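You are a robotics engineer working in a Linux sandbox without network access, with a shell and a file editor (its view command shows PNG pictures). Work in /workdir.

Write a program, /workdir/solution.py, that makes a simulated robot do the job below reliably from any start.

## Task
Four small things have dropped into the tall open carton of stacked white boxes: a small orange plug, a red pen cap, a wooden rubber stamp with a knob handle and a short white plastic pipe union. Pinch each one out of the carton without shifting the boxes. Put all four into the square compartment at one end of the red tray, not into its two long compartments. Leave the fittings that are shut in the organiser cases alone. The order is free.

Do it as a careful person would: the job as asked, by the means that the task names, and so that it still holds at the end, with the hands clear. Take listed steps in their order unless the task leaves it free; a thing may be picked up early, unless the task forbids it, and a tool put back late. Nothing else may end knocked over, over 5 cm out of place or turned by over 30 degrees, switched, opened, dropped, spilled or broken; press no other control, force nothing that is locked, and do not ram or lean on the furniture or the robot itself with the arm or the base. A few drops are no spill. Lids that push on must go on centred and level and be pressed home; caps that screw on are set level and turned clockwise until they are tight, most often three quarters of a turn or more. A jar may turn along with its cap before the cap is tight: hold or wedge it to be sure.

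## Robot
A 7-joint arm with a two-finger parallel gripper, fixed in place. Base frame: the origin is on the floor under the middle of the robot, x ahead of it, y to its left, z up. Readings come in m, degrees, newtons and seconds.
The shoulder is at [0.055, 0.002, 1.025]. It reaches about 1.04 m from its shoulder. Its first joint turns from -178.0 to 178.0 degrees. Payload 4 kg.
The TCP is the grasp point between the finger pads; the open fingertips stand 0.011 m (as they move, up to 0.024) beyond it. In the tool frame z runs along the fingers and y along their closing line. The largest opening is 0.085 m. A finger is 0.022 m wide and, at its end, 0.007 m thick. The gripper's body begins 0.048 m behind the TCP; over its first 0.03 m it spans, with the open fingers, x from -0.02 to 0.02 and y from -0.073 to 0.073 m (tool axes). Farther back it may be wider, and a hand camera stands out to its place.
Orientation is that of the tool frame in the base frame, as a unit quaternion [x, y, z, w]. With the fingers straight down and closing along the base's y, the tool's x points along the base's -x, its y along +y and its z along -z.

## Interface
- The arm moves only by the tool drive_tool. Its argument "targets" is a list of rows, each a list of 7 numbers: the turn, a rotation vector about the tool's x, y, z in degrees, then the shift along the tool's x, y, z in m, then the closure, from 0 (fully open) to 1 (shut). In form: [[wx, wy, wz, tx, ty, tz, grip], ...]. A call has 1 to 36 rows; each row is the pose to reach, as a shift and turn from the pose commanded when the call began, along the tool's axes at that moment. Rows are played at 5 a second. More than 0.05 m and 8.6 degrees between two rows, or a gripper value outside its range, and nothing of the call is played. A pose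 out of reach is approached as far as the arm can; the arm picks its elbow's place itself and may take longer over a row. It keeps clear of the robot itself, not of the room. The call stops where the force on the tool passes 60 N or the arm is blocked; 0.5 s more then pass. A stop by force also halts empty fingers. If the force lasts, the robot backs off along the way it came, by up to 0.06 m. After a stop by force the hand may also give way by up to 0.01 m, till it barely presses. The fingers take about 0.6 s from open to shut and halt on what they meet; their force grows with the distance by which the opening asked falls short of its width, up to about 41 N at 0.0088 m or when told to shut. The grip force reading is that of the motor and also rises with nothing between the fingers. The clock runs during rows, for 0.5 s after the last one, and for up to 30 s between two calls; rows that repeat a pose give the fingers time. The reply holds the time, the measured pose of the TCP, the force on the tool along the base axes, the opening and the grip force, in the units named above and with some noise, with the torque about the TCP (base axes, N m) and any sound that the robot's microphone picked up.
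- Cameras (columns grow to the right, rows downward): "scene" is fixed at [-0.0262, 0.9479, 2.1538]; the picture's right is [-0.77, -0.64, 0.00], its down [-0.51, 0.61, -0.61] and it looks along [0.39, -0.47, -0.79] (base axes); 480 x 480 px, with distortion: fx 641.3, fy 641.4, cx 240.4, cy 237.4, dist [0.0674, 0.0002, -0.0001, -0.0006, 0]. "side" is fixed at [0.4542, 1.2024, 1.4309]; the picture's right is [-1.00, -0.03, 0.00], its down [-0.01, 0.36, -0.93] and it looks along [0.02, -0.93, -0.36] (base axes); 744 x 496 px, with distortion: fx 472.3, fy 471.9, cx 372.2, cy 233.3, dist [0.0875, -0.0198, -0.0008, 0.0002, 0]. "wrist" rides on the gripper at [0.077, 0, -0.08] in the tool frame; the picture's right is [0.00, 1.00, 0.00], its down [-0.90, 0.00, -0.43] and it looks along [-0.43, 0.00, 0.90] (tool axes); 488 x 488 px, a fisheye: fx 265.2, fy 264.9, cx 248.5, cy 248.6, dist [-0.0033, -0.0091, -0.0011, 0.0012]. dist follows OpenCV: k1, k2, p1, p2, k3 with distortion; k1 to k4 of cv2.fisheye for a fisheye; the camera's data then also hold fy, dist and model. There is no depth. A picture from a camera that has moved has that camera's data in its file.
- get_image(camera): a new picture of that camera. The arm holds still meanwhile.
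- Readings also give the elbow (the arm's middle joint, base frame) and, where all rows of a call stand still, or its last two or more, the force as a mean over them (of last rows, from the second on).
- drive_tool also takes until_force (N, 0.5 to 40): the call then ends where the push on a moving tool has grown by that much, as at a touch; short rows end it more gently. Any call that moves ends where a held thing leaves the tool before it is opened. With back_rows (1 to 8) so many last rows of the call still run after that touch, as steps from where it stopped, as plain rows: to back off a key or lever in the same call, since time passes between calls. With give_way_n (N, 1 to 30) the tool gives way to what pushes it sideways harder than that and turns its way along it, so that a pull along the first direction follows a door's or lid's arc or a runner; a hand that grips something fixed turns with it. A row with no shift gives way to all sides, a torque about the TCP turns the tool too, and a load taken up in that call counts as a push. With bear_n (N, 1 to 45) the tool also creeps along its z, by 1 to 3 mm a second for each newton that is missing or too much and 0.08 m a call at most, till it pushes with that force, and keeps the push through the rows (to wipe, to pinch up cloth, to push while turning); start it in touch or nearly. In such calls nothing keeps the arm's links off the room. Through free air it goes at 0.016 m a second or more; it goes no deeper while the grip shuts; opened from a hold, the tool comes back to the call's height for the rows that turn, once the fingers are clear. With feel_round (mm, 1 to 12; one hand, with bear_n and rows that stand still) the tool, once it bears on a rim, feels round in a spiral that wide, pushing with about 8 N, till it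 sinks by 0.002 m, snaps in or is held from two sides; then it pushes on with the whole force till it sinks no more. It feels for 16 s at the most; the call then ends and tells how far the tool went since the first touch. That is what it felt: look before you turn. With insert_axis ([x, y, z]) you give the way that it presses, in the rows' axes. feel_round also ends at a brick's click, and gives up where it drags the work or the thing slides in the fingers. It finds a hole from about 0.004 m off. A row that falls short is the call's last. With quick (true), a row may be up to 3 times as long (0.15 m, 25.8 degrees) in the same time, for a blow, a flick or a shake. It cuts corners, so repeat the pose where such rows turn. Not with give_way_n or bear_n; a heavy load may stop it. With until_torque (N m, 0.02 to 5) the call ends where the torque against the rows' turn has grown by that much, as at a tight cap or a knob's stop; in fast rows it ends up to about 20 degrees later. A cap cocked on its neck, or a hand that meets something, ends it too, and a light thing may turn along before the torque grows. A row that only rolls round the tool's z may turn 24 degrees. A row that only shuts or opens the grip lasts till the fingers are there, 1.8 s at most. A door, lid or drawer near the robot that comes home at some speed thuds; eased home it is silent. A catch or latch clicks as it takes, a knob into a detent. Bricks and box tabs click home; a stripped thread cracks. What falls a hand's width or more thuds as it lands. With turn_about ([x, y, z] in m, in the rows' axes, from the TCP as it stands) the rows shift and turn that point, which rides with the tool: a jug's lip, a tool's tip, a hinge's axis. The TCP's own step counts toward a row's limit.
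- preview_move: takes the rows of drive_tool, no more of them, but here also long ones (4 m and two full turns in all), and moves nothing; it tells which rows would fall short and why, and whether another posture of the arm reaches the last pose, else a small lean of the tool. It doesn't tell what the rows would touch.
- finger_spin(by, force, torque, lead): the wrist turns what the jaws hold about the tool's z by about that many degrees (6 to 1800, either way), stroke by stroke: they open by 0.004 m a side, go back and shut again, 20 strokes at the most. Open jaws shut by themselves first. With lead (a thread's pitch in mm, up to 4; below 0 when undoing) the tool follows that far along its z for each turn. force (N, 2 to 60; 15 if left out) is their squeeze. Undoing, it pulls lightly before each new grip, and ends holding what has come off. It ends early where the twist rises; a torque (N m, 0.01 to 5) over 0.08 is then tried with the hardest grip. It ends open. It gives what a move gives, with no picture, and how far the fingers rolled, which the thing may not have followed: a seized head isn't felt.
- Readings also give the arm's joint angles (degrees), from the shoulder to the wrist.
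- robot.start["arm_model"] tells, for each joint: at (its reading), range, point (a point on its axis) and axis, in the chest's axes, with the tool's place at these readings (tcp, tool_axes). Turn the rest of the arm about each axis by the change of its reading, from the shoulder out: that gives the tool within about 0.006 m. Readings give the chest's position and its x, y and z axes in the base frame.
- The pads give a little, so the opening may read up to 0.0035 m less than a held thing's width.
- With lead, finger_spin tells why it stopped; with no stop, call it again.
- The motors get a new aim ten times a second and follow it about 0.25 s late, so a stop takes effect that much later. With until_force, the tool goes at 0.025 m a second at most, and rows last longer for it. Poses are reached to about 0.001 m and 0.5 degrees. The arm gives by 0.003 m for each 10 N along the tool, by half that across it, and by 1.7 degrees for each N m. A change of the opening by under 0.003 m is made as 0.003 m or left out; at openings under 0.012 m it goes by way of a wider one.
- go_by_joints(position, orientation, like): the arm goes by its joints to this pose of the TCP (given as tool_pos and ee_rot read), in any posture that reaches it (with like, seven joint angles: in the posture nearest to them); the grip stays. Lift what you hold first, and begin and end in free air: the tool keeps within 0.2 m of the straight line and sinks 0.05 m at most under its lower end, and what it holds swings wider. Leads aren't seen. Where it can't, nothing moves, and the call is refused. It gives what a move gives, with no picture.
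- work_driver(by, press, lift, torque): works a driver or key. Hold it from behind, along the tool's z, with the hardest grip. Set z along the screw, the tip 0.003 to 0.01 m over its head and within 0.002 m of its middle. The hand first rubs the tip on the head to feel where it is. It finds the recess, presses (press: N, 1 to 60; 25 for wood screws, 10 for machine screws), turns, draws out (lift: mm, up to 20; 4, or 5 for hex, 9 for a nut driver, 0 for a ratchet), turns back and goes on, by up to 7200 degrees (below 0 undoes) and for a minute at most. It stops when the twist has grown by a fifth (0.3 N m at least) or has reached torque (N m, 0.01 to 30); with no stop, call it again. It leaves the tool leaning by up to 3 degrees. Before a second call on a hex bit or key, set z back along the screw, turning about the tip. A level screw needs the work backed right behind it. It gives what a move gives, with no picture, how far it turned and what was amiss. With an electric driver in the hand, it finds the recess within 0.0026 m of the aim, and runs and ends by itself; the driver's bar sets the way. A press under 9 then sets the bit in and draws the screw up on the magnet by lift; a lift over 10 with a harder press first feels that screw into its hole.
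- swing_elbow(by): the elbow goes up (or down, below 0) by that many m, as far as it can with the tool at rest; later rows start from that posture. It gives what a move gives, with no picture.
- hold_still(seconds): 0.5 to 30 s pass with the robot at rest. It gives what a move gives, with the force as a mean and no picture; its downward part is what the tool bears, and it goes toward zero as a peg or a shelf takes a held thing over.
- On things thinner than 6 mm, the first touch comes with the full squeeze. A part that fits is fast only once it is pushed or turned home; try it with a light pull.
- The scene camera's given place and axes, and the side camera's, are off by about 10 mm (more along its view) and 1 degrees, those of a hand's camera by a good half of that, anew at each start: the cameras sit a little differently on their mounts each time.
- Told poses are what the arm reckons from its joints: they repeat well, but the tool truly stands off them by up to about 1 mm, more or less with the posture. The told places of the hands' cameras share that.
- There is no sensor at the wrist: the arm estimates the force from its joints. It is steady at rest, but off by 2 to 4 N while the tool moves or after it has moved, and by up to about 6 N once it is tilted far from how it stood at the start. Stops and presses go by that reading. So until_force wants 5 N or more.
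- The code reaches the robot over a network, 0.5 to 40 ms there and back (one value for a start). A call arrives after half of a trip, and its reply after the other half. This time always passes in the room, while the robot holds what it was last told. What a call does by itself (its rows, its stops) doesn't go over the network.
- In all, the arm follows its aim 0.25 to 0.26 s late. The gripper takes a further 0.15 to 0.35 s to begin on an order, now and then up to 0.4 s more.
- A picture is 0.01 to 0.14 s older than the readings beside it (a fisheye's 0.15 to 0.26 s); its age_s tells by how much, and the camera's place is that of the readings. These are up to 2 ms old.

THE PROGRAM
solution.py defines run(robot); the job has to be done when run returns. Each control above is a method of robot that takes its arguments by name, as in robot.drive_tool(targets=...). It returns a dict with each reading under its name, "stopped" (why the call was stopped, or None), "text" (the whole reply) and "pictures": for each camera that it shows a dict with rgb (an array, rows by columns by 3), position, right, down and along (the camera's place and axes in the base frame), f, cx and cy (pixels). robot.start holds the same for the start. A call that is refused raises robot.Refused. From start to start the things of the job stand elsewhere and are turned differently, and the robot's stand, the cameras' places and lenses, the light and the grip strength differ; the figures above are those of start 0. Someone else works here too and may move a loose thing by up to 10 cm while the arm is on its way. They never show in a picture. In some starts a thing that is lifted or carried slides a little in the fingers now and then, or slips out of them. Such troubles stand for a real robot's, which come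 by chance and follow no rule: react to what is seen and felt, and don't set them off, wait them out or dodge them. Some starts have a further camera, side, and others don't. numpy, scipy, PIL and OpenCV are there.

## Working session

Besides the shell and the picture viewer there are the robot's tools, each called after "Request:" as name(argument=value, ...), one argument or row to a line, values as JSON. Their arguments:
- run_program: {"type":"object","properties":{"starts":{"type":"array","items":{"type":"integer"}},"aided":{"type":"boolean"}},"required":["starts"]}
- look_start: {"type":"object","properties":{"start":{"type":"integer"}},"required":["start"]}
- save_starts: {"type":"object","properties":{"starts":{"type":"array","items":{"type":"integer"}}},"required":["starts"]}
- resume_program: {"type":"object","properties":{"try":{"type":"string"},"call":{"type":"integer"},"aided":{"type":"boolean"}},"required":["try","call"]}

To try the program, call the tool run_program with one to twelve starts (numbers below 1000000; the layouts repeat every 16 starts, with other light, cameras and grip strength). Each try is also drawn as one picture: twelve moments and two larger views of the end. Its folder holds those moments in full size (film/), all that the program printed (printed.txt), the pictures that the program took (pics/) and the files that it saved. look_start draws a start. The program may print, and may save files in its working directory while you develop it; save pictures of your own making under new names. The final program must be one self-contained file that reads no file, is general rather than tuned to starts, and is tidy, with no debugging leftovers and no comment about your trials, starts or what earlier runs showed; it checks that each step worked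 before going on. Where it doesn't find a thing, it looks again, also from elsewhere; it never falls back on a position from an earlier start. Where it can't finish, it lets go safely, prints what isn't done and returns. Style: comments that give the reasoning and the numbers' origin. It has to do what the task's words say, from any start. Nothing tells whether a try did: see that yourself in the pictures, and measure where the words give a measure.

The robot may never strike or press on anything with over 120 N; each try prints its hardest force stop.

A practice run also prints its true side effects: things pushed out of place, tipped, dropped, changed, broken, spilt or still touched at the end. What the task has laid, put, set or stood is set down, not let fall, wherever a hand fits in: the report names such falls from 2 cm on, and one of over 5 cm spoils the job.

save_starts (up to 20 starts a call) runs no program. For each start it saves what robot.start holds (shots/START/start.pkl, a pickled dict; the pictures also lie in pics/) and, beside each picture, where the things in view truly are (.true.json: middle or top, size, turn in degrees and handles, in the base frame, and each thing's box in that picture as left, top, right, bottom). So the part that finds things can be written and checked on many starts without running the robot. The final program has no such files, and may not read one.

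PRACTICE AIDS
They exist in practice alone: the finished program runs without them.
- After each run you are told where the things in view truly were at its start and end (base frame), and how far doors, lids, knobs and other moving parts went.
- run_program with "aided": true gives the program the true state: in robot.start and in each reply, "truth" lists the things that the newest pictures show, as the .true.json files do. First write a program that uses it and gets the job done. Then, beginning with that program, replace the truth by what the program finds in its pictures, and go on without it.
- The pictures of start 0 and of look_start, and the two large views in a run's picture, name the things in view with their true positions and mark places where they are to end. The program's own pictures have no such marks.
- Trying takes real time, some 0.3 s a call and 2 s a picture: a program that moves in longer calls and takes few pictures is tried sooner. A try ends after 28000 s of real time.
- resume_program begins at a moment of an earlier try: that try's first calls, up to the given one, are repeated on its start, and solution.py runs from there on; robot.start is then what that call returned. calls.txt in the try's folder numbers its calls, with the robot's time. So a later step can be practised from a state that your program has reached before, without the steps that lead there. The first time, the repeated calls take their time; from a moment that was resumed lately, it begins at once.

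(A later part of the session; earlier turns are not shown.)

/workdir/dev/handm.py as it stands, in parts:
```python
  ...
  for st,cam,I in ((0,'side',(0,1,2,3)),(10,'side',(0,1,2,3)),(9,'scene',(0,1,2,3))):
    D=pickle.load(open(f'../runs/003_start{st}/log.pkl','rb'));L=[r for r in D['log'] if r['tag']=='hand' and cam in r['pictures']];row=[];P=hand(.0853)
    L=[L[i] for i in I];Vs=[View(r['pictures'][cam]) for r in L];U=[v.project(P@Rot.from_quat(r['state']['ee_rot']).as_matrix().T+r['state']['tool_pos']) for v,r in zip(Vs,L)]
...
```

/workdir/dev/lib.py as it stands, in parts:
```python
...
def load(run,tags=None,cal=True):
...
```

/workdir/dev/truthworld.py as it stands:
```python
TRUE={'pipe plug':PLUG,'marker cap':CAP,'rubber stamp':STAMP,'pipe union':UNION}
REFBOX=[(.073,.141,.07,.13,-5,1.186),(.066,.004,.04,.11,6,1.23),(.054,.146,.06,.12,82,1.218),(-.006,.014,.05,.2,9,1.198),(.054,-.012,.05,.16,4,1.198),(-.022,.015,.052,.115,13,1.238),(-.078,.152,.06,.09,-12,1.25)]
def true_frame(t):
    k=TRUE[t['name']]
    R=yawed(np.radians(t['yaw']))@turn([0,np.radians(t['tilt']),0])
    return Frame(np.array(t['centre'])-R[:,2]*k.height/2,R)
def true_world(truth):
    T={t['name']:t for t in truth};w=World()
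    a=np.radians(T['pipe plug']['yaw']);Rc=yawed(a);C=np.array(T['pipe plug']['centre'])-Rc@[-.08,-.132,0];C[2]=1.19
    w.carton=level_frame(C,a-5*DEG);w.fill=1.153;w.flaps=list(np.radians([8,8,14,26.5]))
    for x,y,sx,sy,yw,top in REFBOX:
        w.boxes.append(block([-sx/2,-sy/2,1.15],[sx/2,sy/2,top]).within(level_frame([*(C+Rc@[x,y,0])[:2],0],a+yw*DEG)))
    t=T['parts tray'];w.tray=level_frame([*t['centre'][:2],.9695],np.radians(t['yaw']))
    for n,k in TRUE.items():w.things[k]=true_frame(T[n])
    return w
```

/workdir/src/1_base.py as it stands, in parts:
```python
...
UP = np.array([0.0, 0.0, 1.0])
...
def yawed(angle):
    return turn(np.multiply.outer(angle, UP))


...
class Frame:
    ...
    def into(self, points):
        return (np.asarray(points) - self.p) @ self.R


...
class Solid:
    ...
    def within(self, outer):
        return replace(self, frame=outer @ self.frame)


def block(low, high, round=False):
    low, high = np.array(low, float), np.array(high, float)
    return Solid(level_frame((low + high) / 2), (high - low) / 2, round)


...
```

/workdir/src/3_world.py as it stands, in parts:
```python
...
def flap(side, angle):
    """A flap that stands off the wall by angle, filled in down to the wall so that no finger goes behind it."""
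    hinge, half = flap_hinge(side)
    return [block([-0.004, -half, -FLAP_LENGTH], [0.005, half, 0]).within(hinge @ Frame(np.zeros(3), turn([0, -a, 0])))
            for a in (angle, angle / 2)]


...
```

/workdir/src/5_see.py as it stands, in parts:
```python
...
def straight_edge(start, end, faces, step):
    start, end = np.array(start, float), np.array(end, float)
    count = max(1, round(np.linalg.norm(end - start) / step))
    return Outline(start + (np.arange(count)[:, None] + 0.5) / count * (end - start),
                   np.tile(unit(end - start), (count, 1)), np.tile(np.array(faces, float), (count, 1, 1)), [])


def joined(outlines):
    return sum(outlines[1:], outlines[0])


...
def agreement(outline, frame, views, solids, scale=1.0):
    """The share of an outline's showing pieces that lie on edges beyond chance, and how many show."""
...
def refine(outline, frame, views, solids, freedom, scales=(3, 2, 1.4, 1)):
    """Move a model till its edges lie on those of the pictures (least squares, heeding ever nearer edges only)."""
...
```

View /workdir/dev/w.png

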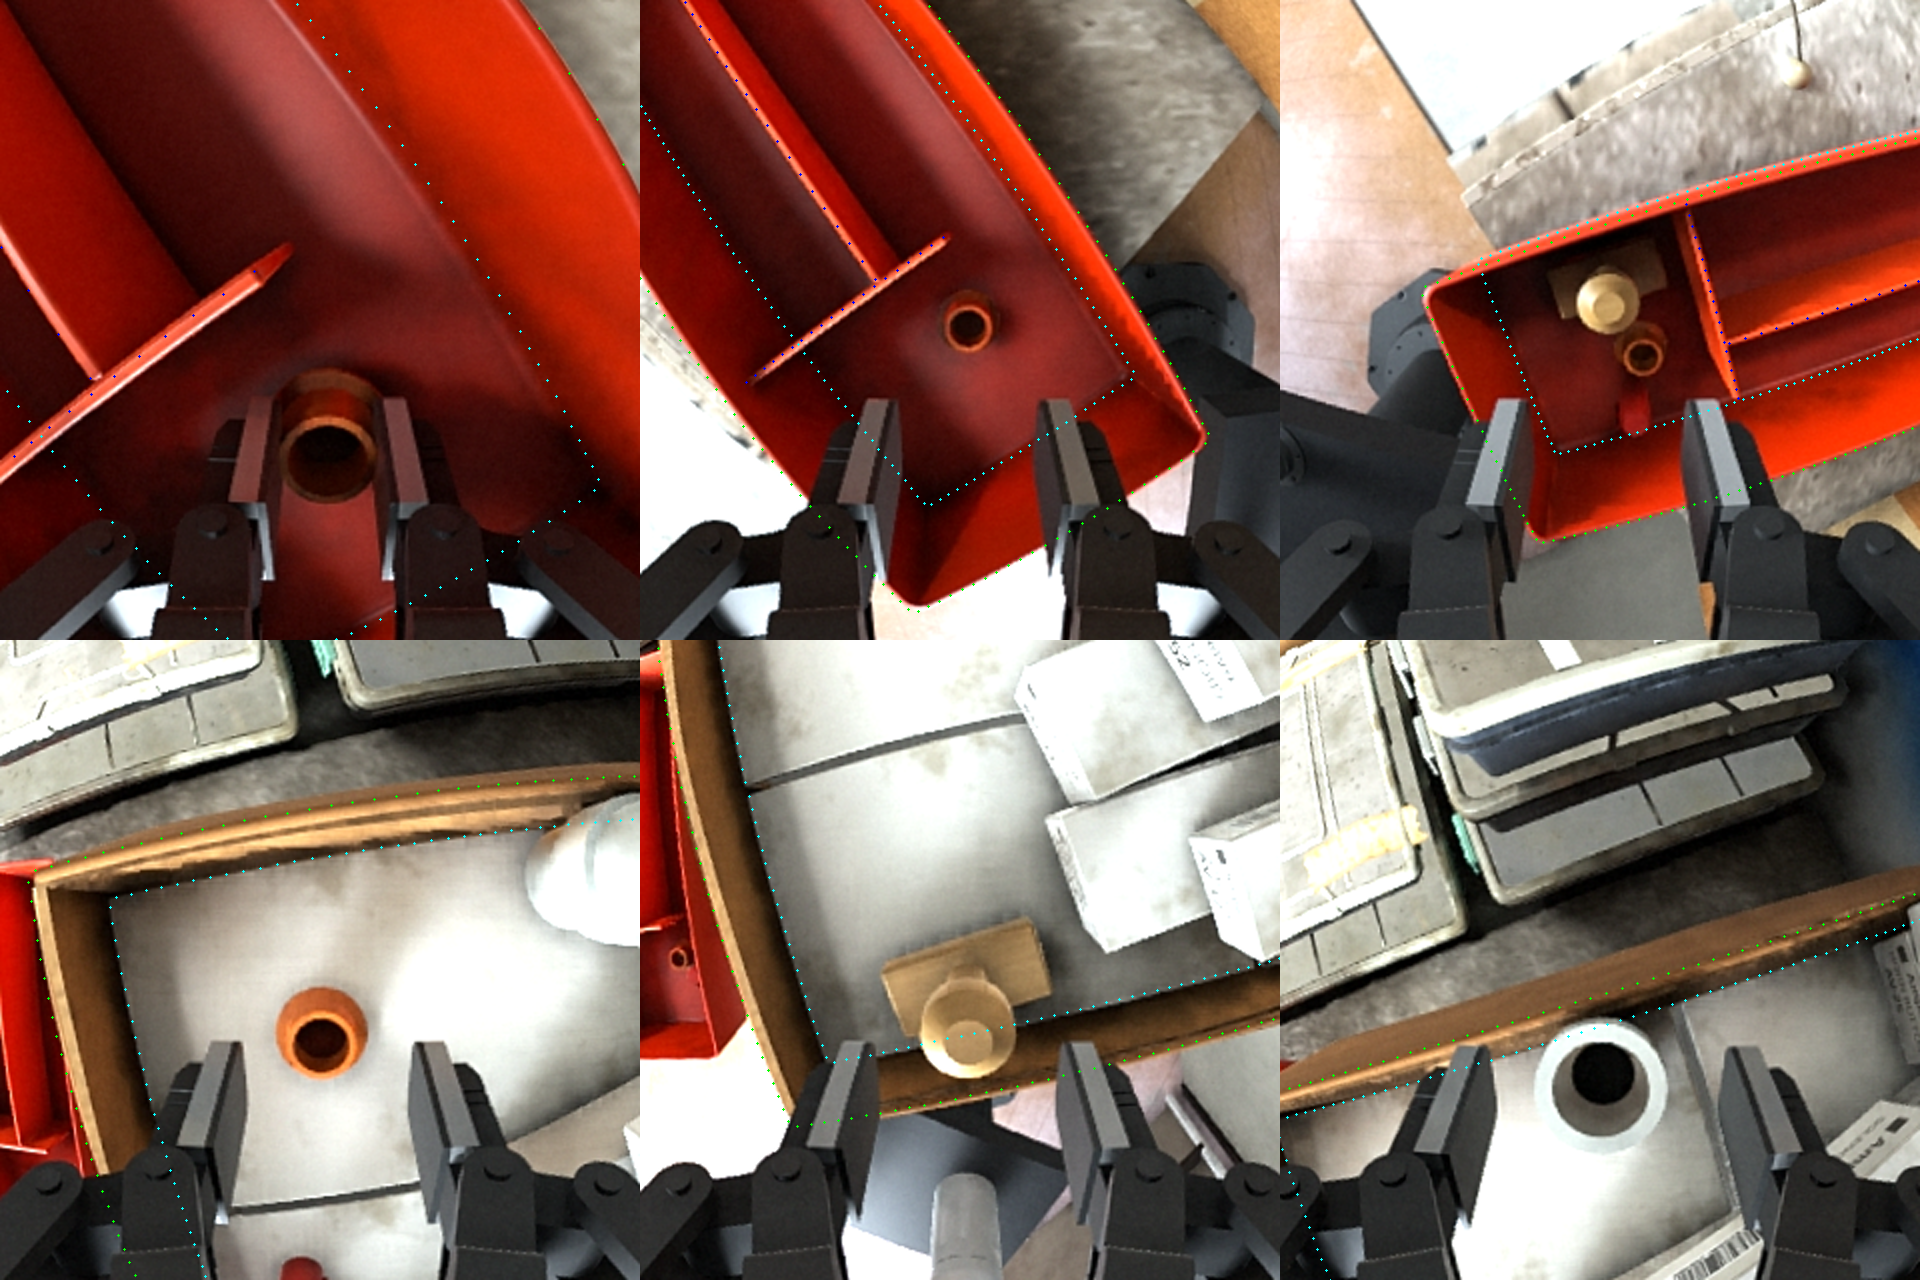

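```bash
cd /workdir/dev; cat > t.py <<'E'
from lib import *
def ring(a,b,z,step,cut,out=None):
    E=[]
    for side in range(4):
        R=yawed(side*np.pi/2);h=(a,b)[side%2];l=(b,a)[side%2]-cut
        E.append(straight_edge(R@[h,-l,z],R@[h,l,z],[UP,UP] and ([UP,R[:,0]] if out is None else [-UP,R[:,0]]),step))
    return joined(E)
which=sys.argv[1];cases=[]
for st in (0,3,5,6,9,10):
    D,V=load(f'003_start{st}',('sweep','carton','tray'));T={}
    for v in V:T.update(v.truth)
    w=true_world(list(T.values()))
    if which=='tray':cases.append([w.tray,V,[block([-.14,-.22,-.3],[.14,.22,0]).within(w.carton)]+[s.within(w.carton) for s in flap(3,.46)]])
    else:cases.append([w.carton,V,w.boxes])
def prof(mk,xs,label):
    r=[np.mean([agreement(mk(x),f,V,S,.8)[0] for f,V,S in cases]) for x in xs];print(label,' '.join('%.1f:%.2f'%(x*1000,y) for x,y in zip(xs,r)))
a,b=(.183,.072) if which=='tray' else (.135,.215)
for c in cases:
    f=refine(ring(a,b,0,.006,.012),c[0],c[1],c[2],UPRIGHT);print(c[0].into(f.p)*1000,np.degrees(Rotation.from_matrix(c[0].R.T@f.R).as_rotvec()[2]),agreement(ring(a,b,0,.006,.012),f,c[1],c[2]));c[0]=f
line=lambda p,q,F=[UP,[1,0,0]]:straight_edge(p,q,F,.006)
d=np.arange(-.008,.0081,.001)
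for s in(1,-1):
    prof(lambda x:line([s*x,-b+.012,0],[s*x,b-.012,0]),a+d,f'x{s}')
    prof(lambda x:line([-a+.012,s*x,0],[a-.012,s*x,0]),b+d,f'y{s}')
if which=='tray':
    prof(lambda x:line([x,-.06,-.0165],[x,.025,-.0165]),.062+d,'div x');prof(lambda x:line([.062,-.06,x],[.062,.025,x]),-.0165+d,'div z')
    prof(lambda x:line([-.17,x,-.0165],[.05,x,-.0165]),d,'long y');prof(lambda x:line([-.17,0,x],[.05,0,x]),-.0165+d,'long z')
    prof(lambda x:replace(ring(a+x,b+x,-.0875,.006,.012,1),solids=[block([-a+.01,-b+.01,-.08],[a-.01,b-.01,0])]),d,'bottom')
E
python t.py tray > a.txt 2>&1 & python t.py carton > b.txt 2>&1; wait; cat a.txt b.txt
```

```text
[ 0.2093 -0.6802  0.273 ] -0.25068715238687694 (np.float32(0.6700445), 1543)
[ 1.9545  2.7944 -0.6955] -0.09407744820607958 (np.float32(0.62254405), 1856)
[1.3765 0.7666 0.756 ] -0.02891108104123019 (np.float32(0.5909357), 1026)
[0.7414 0.7116 0.9969] -0.38070874736974025 (np.float32(0.66416246), 1702)
[-0.066   4.0577  3.0752] -0.16225956894035024 (np.float32(0.6492524), 1803)
[ 0.4339 -0.221   1.7692] 0.03497753459305562 (np.float32(0.6225024), 1653)
x1 175.0:-0.08 176.0:-0.09 177.0:-0.10 178.0:-0.08 179.0:-0.01 180.0:0.14 181.0:0.36 182.0:0.58 183.0:0.66 184.0:0.52 185.0:0.29 186.0:0.11 187.0:0.01 188.0:-0.04 189.0:-0.05 190.0:-0.04 191.0:-0.02
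y1 64.0:0.02 65.0:0.04 66.0:0.08 67.0:0.12 68.0:0.14 69.0:0.14 70.0:0.19 71.0:0.34 72.0:0.53 73.0:0.60 74.0:0.48 75.0:0.27 76.0:0.07 77.0:-0.05 78.0:-0.10 79.0:-0.10 80.0:-0.08
x-1 175.0:-0.07 176.0:-0.06 177.0:-0.03 178.0:0.04 179.0:0.15 180.0:0.31 181.0:0.49 182.0:0.63 183.0:0.67 184.0:0.57 185.0:0.39 186.0:0.21 187.0:0.08 188.0:-0.01 189.0:-0.05 190.0:-0.07 191.0:-0.07
y-1 64.0:-0.06 65.0:-0.07 66.0:-0.06 67.0:-0.03 68.0:0.03 69.0:0.11 70.0:0.25 71.0:0.45 72.0:0.64 73.0:0.70 74.0:0.55 75.0:0.31 76.0:0.09 77.0:-0.04 78.0:-0.09 79.0:-0.10 80.0:-0.08
div x 54.0:-0.04 55.0:0.04 56.0:0.19 57.0:0.40 58.0:0.56 59.0:0.56 60.0:0.39 61.0:0.19 62.0:0.16 63.0:0.34 64.0:0.53 65.0:0.58 66.0:0.46 67.0:0.27 68.0:0.10 69.0:0.00 70.0:-0.04
div z -24.5:0.41 -23.5:0.39 -22.5:0.35 -21.5:0.30 -20.5:0.24 -19.5:0.19 -18.5:0.15 -17.5:0.14 -16.5:0.16 -15.5:0.20 -14.5:0.25 -13.5:0.31 -12.5:0.35 -11.5:0.39 -10.5:0.41 -9.5:0.42 -8.5:0.41
long y -8.0:0.07 -7.0:0.20 -6.0:0.34 -5.0:0.42 -4.0:0.41 -3.0:0.32 -2.0:0.24 -1.0:0.25 0.0:0.32 1.0:0.42 2.0:0.48 3.0:0.45 4.0:0.35 5.0:0.22 6.0:0.09 7.0:-0.01 8.0:-0.07
long z -24.5:0.48 -23.5:0.49 -22.5:0.49 -21.5:0.47 -20.5:0.43 -19.5:0.39 -18.5:0.36 -17.5:0.33 -16.5:0.32 -15.5:0.32 -14.5:0.34 -13.5:0.36 -12.5:0.38 -11.5:0.40 -10.5:0.42 -9.5:0.42 -8.5:0.41
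bottom -8.0:0.14 -7.0:0.16 -6.0:0.23 -5.0:0.32 -4.0:0.39 -3.0:0.40 -2.0:0.33 -1.0:0.22 0.0:0.10 1.0:0.01 2.0:-0.04 3.0:-0.04 4.0:-0.03 5.0:-0.01 6.0:0.01 7.0:0.02 8.0:0.02
[ 1.7056 -0.0672  3.1789] -0.49824348916388594 (np.float32(0.31800362), 1952)
[ 2.241  -1.6378  2.5662] -0.46368385755014885 (np.float32(0.35534117), 1693)
[ 2.0796 -3.8677  2.413 ] -0.012040251292663616 (np.float32(0.42318234), 1716)
[ 2.0888 -0.8966  4.2281] -0.31472901178180407 (np.float32(0.3781986), 1856)
[-0.3634 -1.4923  0.891 ] -0.144349287978674 (np.float32(0.33587214), 1774)
[-0.7431 -0.5348  1.5497] -0.5815300957249481 (np.float32(0.35291663), 1781)
x1 127.0:0.02 128.0:0.04 129.0:0.04 130.0:0.04 131.0:0.03 132.0:0.03 133.0:0.08 134.0:0.24 135.0:0.39 136.0:0.38 137.0:0.25 138.0:0.13 139.0:0.08 140.0:0.05 141.0:0.01 142.0:-0.01 143.0:-0.02
y1 207.0:0.14 208.0:0.20 209.0:0.24 210.0:0.25 211.0:0.27 212.0:0.28 213.0:0.30 214.0:0.31 215.0:0.33 216.0:0.31 217.0:0.23 218.0:0.13 219.0:0.06 220.0:0.03 221.0:0.01 222.0:-0.00 223.0:-0.02
x-1 127.0:0.05 128.0:0.04 129.0:0.08 130.0:0.10 131.0:0.09 132.0:0.12 133.0:0.16 134.0:0.22 135.0:0.29 136.0:0.32 137.0:0.28 138.0:0.20 139.0:0.14 140.0:0.10 141.0:0.06 142.0:0.02 143.0:0.00
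y-1 207.0:0.07 208.0:0.14 209.0:0.19 210.0:0.18 211.0:0.15 212.0:0.15 213.0:0.18 214.0:0.23 215.0:0.27 216.0:0.25 217.0:0.17 218.0:0.10 219.0:0.07 220.0:0.06 221.0:0.05 222.0:0.04 223.0:0.04
```

```bash
cd /workdir && wc src/*.py dev/*.py && cat src/1_base.py src/2_arm.py
```

```text
  170   765  6257 src/1_base.py
  169  1091  9076 src/2_arm.py
  138   897  6893 src/3_world.py
  313  2067 17426 src/4_plan.py
  279  1866 16050 src/5_see.py
   73   204  4926 dev/aided_tail.py
   38   107  2283 dev/ba0.py
   44   132  2853 dev/ba1.py
   29    60  1446 dev/cam.py
   48    99  3014 dev/edges.py
   18    71  1084 dev/fing.py
   38   101  2967 dev/handm.py
   34    71  1641 dev/kin.py
   30    96  1970 dev/lib.py
   12    40   623 dev/load.py
   17    52  1154 dev/plantest.py
   17    50  1088 dev/prof.py
    7    29   492 dev/sheet.py
   20    68  1044 dev/summ.py
   19    68  1101 dev/summ2.py
   49   102  2747 dev/sweep.py
   28    91  1744 dev/t.py
   23    57  1591 dev/traym.py
   15    36  1051 dev/truthworld.py
   17    40  1213 dev/v.py
    9    24   583 dev/w.py
 1654  8284 92317 total
"""Pinch four small things out of the tall carton and set them down in the tray's square compartment.

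The hand's camera surveys the bench and is calibrated from that survey. Models of the carton, its boxes, the tray
and the four things are fitted to the pictures. Each grasp, path and set-down is then chosen by the room it leaves
between a model of the hand and those models, and is checked by a new picture or by the fingers' readings.

Lengths are in m and angles in radians. The sizes of the things were measured from calibrated pictures of them;
where the things stand is always found anew.
"""
import itertools
from dataclasses import dataclass, replace
from functools import cached_property, lru_cache

import cv2
import numpy as np
from scipy import ndimage
from scipy.optimize import least_squares
from scipy.spatial import cKDTree
from scipy.spatial.transform import Rotation

UP = np.array([0.0, 0.0, 1.0])
DEG = np.pi / 180


class Trouble(Exception):
    """A step didn't work; the caller looks again and tries anew, or gives up."""


# ---------------------------------------------------------------------------------------------------- geometry

def unit(v):
    return v / (np.linalg.norm(v, axis=-1, keepdims=True) + 1e-12)


def turn(rotvec):
    rotvec = np.array(rotvec, float)
    return Rotation.from_rotvec(rotvec.reshape(-1, 3)).as_matrix().reshape(rotvec.shape[:-1] + (3, 3))


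def yawed(angle):
    return turn(np.multiply.outer(angle, UP))


def bearing(angle):
    return np.stack([np.cos(angle), np.sin(angle)], -1)


def wrap(angle):
    return (angle + np.pi) % (2 * np.pi) - np.pi


def grid(*axes):
    return np.stack(np.meshgrid(*axes, indexing="ij"), -1).reshape(-1, len(axes))


@dataclass(frozen=True, eq=False)
class Frame:
    """A place p and axes R (columns), or a whole array of them."""
    p: np.ndarray
    R: np.ndarray

    def __matmul__(self, inner):
        return Frame(self.p + np.einsum("...ij,...j->...i", self.R, inner.p), self.R @ inner.R)

    def __getitem__(self, index):
        return Frame(self.p[index], self.R[index])

    def __len__(self):
        return len(self.p)

    @property
    def inverse(self):
        back = np.swapaxes(self.R, -1, -2)
        return Frame(-np.einsum("...ij,...j->...i", back, self.p), back)

    def out(self, points):
        """Own coordinates (n, 3) to outer ones (..., n, 3)."""
        return np.asarray(points) @ np.swapaxes(self.R, -1, -2) + self.p[..., None, :]

    def into(self, points):
        return (np.asarray(points) - self.p) @ self.R


def stacked(frames):
    """One flat array of frames from single frames or arrays of them."""
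    return Frame(np.vstack([f.p.reshape(-1, 3) for f in frames]), np.vstack([f.R.reshape(-1, 3, 3) for f in frames]))


def level_frame(p, yaw=0.0):
    return Frame(np.array(p, float), yawed(yaw))


def box_points(low, high, step):
    points = grid(*[np.linspace(a, b, max(2, round((b - a) / step) + 1)) for a, b in zip(low, high)])
    return points[(np.isclose(points, low) | np.isclose(points, high)).any(1)]


def tube_points(radius, z0, z1, step):
    angle, z = grid(np.linspace(0, 2 * np.pi, int(2 * np.pi * radius / step) + 1, endpoint=False),
                    np.linspace(z0, z1, int(abs(z1 - z0) / step) + 2)).T
    return np.c_[radius * np.cos(angle), radius * np.sin(angle), z]


@dataclass(frozen=True, eq=False)
class Solid:
    """A box, or a cylinder along its z, by its middle and half sizes."""
    frame: Frame
    half: np.ndarray
    round: bool = False

    def distance(self, points):
        q = np.abs((points - self.frame.p.astype(points.dtype)) @ self.frame.R.astype(points.dtype))
        hx, hy, hz = self.half.astype(points.dtype)
        if self.round:
            gaps = [np.hypot(q[..., 0], q[..., 1]) - hx, q[..., 2] - hz]
        else:
            gaps = [q[..., 0] - hx, q[..., 1] - hy, q[..., 2] - hz]
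        return np.sqrt(sum(np.maximum(g, 0) ** 2 for g in gaps)) + np.minimum(np.maximum.reduce(gaps), 0)

    def hides(self, eye, points):
        """Whether the solid lies between an eye and each point."""
        origin, ray = self.frame.into(eye), (points - eye) @ self.frame.R + 1e-12
        ends = (np.array([-self.half, self.half])[:, None] - origin) / ray
        enter, leave = ends.min(0).max(1), ends.max(0).min(1)
        if self.round:
            square = (ray[:, :2] ** 2).sum(1)
            nearest = -(ray[:, :2] @ origin[:2]) / square
            chord = np.sqrt(np.maximum(nearest ** 2 - (origin[:2] @ origin[:2] - self.half[0] ** 2) / square, 0))
            enter, leave = np.maximum(enter, nearest - chord), np.minimum(leave, nearest + chord)
        return np.maximum(enter, 0) < np.minimum(leave, 1)

    def shrunk(self, by):
        return replace(self, half=np.maximum(self.half - by, 1e-4))

    def within(self, outer):
        return replace(self, frame=outer @ self.frame)


def block(low, high, round=False):
    low, high = np.array(low, float), np.array(high, float)
    return Solid(level_frame((low + high) / 2), (high - low) / 2, round)


def distance_to(solids, points, far):
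    """Distance of each point (..., 3) to the nearest solid; nothing beyond far matters."""
    flat = points.reshape(-1, 3).astype(np.float32)
    nearest = np.full(len(flat), far, np.float32)
    x, y, z = flat.T.copy()
    for solid in solids:
        extent = np.abs(solid.frame.R) @ solid.half + far
        low, high = solid.frame.p - extent, solid.frame.p + extent
        near = np.flatnonzero((z < high[2]) & (x > low[0]) & (x < high[0]) & (y > low[1]) & (y < high[1]))
        if len(near):
            nearest[near] = np.minimum(nearest[near], solid.distance(flat[near]))
    return nearest.reshape(points.shape[:-1])


def hidden(solids, eye, points):
    result = np.zeros(len(points), bool)
    for solid in solids:
        result |= solid.hides(eye, points)
    return result


def clearance(solids, frames, points, far):
    """Least distance to the solids of a body (its surface points) in each of the frames."""
    batch = max(1, 200000 // len(points))
    return np.concatenate([distance_to(solids, frames[i:i + batch].out(points), far).min(-1)
                           for i in range(0, len(frames), batch)] or [np.zeros(0)])


# ----------------------------------------------------------------------------------------------- hand and arm

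FULL_OPENING = 0.085
CAMERA_ON_TOOL = np.array([0.077, 0.0, -0.08])


def finger_knee(opening):
    """(y, z) of the joint that carries a finger. It rides on a 57.5 mm link, so the tips advance as they shut."""
    out = 0.037 - (FULL_OPENING - opening) / 2
    return np.array([0.0132 + out, -0.0775 + np.sqrt(0.0575 ** 2 - out ** 2)])


def tip_depth(opening):
    """How far the fingertips stand beyond the TCP: 11 mm open, 24 mm shut."""
    return finger_knee(opening)[1] + 0.0445


def hand_parts(opening):
    """Surface points of the fingers' and the palm's convex parts, closer together than a finger is thick."""
    hinge, motor, knee = np.array([0.0132, -0.0775]), np.array([0.0306, -0.0835]), finger_knee(opening)
    swing = np.arctan2(0.037, 0.044) - np.arctan2(*(knee - hinge))
    crank = motor + 0.0317 * bearing(swing - 0.119)
    heel, tip, face = knee + [0.018, -0.0065], tip_depth(opening), opening / 2
    finger = [box_points([-0.011, face, tip - 0.0375], [0.011, face + 0.0075, tip], 0.0055),
              box_points([-0.0075, face + 0.013, tip - 0.0375], [0.0075, face + 0.0135, tip - 0.005], 0.0065)]
    for a, b, half_width in ((hinge, knee, 0.0195), (knee, heel, 0.0135), (heel, crank, 0.0135), (crank, motor, 0.01)):
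        along = unit(b - a)
        link = box_points([-half_width, -0.006, -0.004], [half_width, 0.006, np.linalg.norm(b - a) + 0.004], 0.0085)
        finger.append(np.c_[link[:, 0], a + link[:, 1:2] * [along[1], -along[0]] + link[:, 2:] * along])
    palm = box_points([-0.03, -0.02, -0.075], [0.03, 0.02, -0.064], 0.01)
    return finger + [part * [1, -1, 1] for part in finger] + [palm]


@lru_cache(maxsize=None)
def hand_points(opening):
    """Surface points of the whole hand and wrist in the tool frame."""
    return np.vstack(hand_parts(opening) + [
        box_points([-0.032, -0.0425, -0.1], [0.032, 0.0425, -0.075], 0.014),    # housing
        box_points([-0.059, -0.018, -0.116], [-0.035, 0.018, -0.076], 0.008),   # black box opposite the camera
        box_points([0.064, -0.015, -0.11], [0.099, 0.015, -0.077], 0.011),      # camera
        box_points([0.04, -0.047, -0.17], [0.076, 0.047, -0.142], 0.015),       # white module behind it
        tube_points(0.038, -0.1, -0.142, 0.014), tube_points(0.047, -0.142, -0.35, 0.02)])


def swung(lean):
    """The least turn that takes the fingers from straight down to a lean (a level vector, as long as the angle)."""
    return turn(np.stack([lean[..., 1], -lean[..., 0], np.zeros(lean.shape[:-1])], -1))


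def hand_axes(lean, twist):
    """Tool axes for a lean; twist is the bearing of the camera's side of the hand."""
    return swung(np.asarray(lean, float)) @ yawed(twist) @ np.diag([1.0, -1.0, -1.0])


class Arm:
    """Moves the robot and knows what it can reach."""

    def __init__(self, robot):
        self.robot, self.state, self.closure = robot, robot.start, 0.0
        model = robot.start["arm_model"]
        chest = np.array(robot.start["chest position"])
        joints = np.array(model["point"]) + chest
        self.shoulder = np.array([*joints[0, :2], joints[1, 2]])
        self.upper_arm, self.forearm, self.wrist_to_tcp = np.linalg.norm(
            [joints[3] - joints[1], joints[5] - joints[3], chest + model["tcp"] - joints[5]], axis=1)

    @property
    def tool(self):
        return Frame(np.array(self.state["tool_pos"], float), Rotation.from_quat(self.state["ee_rot"]).as_matrix())

    @property
    def opening(self):
        return self.state["gripper_width"]

    def azimuth(self, p):
        return np.arctan2(p[..., 1] - self.shoulder[1], p[..., 0] - self.shoulder[0])

    def polar(self, azimuth, radius, z, lean, twist=0.0):
        """A tool pose on a bearing from the shoulder, leaning outward with the camera on top."""
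        return Frame(np.array([*(self.shoulder[:2] + radius * bearing(azimuth)), z]),
                     hand_axes(lean * bearing(azimuth), azimuth + twist))

    def posture(self, tools):
        """Joint angles, elbow and wrist for these tool poses with the elbow straight up."""
        wrist = tools.p - self.wrist_to_tcp * tools.R[..., 2]
        line, azimuth = wrist - self.shoulder, self.azimuth(wrist)
        a, b, c = self.upper_arm, self.forearm, np.linalg.norm(line, axis=-1)
        rise = np.arcsin(line[..., 2] / c) + np.arccos(np.clip((a * a + c * c - b * b) / (2 * a * c), -1, 1))
        bend = np.arccos(np.clip((c * c - a * a - b * b) / (2 * a * b), -1, 1))
        elbow = self.shoulder + a * np.concatenate(
            [np.cos(rise)[..., None] * bearing(azimuth), np.sin(rise)[..., None]], -1)
        fore, fingers = unit(wrist - elbow), tools.R[..., 2]
        elbow_axis, wrist_axis = yawed(azimuth)[..., 1], unit(np.cross(fore, fingers))

        def about(axis, first, second):
            return np.arctan2((np.cross(first, second) * axis).sum(-1), (first * second).sum(-1))

        angles = [azimuth, np.pi / 2 - rise, 0 * rise, bend, -about(fore, elbow_axis, wrist_axis),
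                  about(wrist_axis, fore, fingers), -about(fingers, wrist_axis, -tools.R[..., 1])]
        return np.stack(angles, -1), elbow, wrist

    def reaches(self, tools, spare=0.0):
        """True where every joint keeps well off its stops, and the elbow and wrist off their stretched postures."""
        q = self.posture(tools)[0] / DEG
        return ((q[..., 3] > 16 + spare) & (q[..., 3] < 138 - spare) & (np.abs(q[..., 4]) < 100)
                & (q[..., 5] > 14) & (q[..., 5] < 112 - spare) & (np.abs(q[..., 6]) < 150 - spare))

    def lean_and_twist(self, tool):
        """The inverse of hand_axes, with the twist counted so that going there doesn't wind up the last joint."""
        fingers, azimuth = tool.R[:, 2], self.azimuth(tool.p)
        lean = np.arccos(np.clip(-fingers[2], -1, 1)) * unit(fingers[:2])
        side = swung(lean).T @ tool.R[:, 0]
        return lean, azimuth + wrap(np.arctan2(side[1], side[0]) - azimuth)

    def within_reach(self, p, lean, twist):
        """Tool poses at the points p (n, 3), each leaning outward by as little more as the arm needs; or None."""
        more = np.arange(0, 50, 0.5)[:, None] * DEG * bearing(self.azimuth(p))[:, None]
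        axes = hand_axes(np.reshape(lean, (-1, 1, 2)) + more, np.reshape(twist, (-1, 1)))
        good = self.reaches(Frame(p[:, None], axes))
        return Frame(p, axes[np.arange(len(p)), good.argmax(1)]) if good.any(1).all() else None

    def follow(self, tools, settle=3, **guard):
        """Play tool poses as rows. Three repeats let the arm come to rest before a picture, which is 0.25 s old."""
        order = list(range(len(tools))) + [len(tools) - 1] * settle
        for first in range(0, len(order), 36):
            rows = self.tool.inverse @ tools[order[first:first + 36]]
            turns = Rotation.from_matrix(rows.R).as_rotvec(degrees=True)
            self.state = self.robot.drive_tool(
                targets=np.c_[turns, rows.p, np.full(len(rows), self.closure)].tolist(), **guard)
            if self.state["stopped"]:
                return False
        return True

    def travel(self, poses, **how):
        """Follow closely spaced poses, leaving out as many as rows of 30 mm and 7.5 degrees allow."""
        kept, last = [], self.tool
        for index in range(len(poses) - 1):
            step = last.inverse @ poses[index + 1]
            if np.linalg.norm(step.p) > 0.03 or Rotation.from_matrix(step.R).magnitude() > 7.5 * DEG:
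                kept.append(index)
                last = poses[index]
        return self.follow(poses[kept + [len(poses) - 1]], **how)

    def glide(self, goal, step=0.03, **how):
        """Go straight to a pose, by step and at most 6 degrees a row."""
        now = self.tool
        change = Rotation.from_matrix(now.R.T @ goal.R).as_rotvec()
        rows = int(max(np.linalg.norm(goal.p - now.p) / step, np.linalg.norm(change) / (6 * DEG))) + 1
        share = np.arange(1, rows + 1)[:, None] / rows
        return self.follow(Frame(now.p + share * (goal.p - now.p), now.R @ turn(share * change)), **how)

    def set_fingers(self, opening):
        """Five still rows cover the gripper's delay (0.75 s at worst) and its travel."""
        self.closure = float(np.clip(1 - opening / FULL_OPENING, 0, 1))
        self.state = self.robot.drive_tool(targets=[[0, 0, 0, 0, 0, 0, self.closure]] * 5)

    def go_by_joints(self, goal):
        """Go to a pose in free air and arrive with the elbow up."""
        self.state = self.robot.go_by_joints(
            position=goal.p.tolist(), orientation=Rotation.from_matrix(goal.R).as_quat().tolist(),
            like=(self.posture(goal)[0] / DEG).tolist())

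    def raise_elbow(self):
        """The elbow drifts sideways as the arm works, but reach and clearance are reckoned with it up."""
        sag = self.posture(self.tool)[1][2] - self.state["elbow"][2]
        if sag > 0.012:
            self.state = self.robot.swing_elbow(by=float(sag))
```

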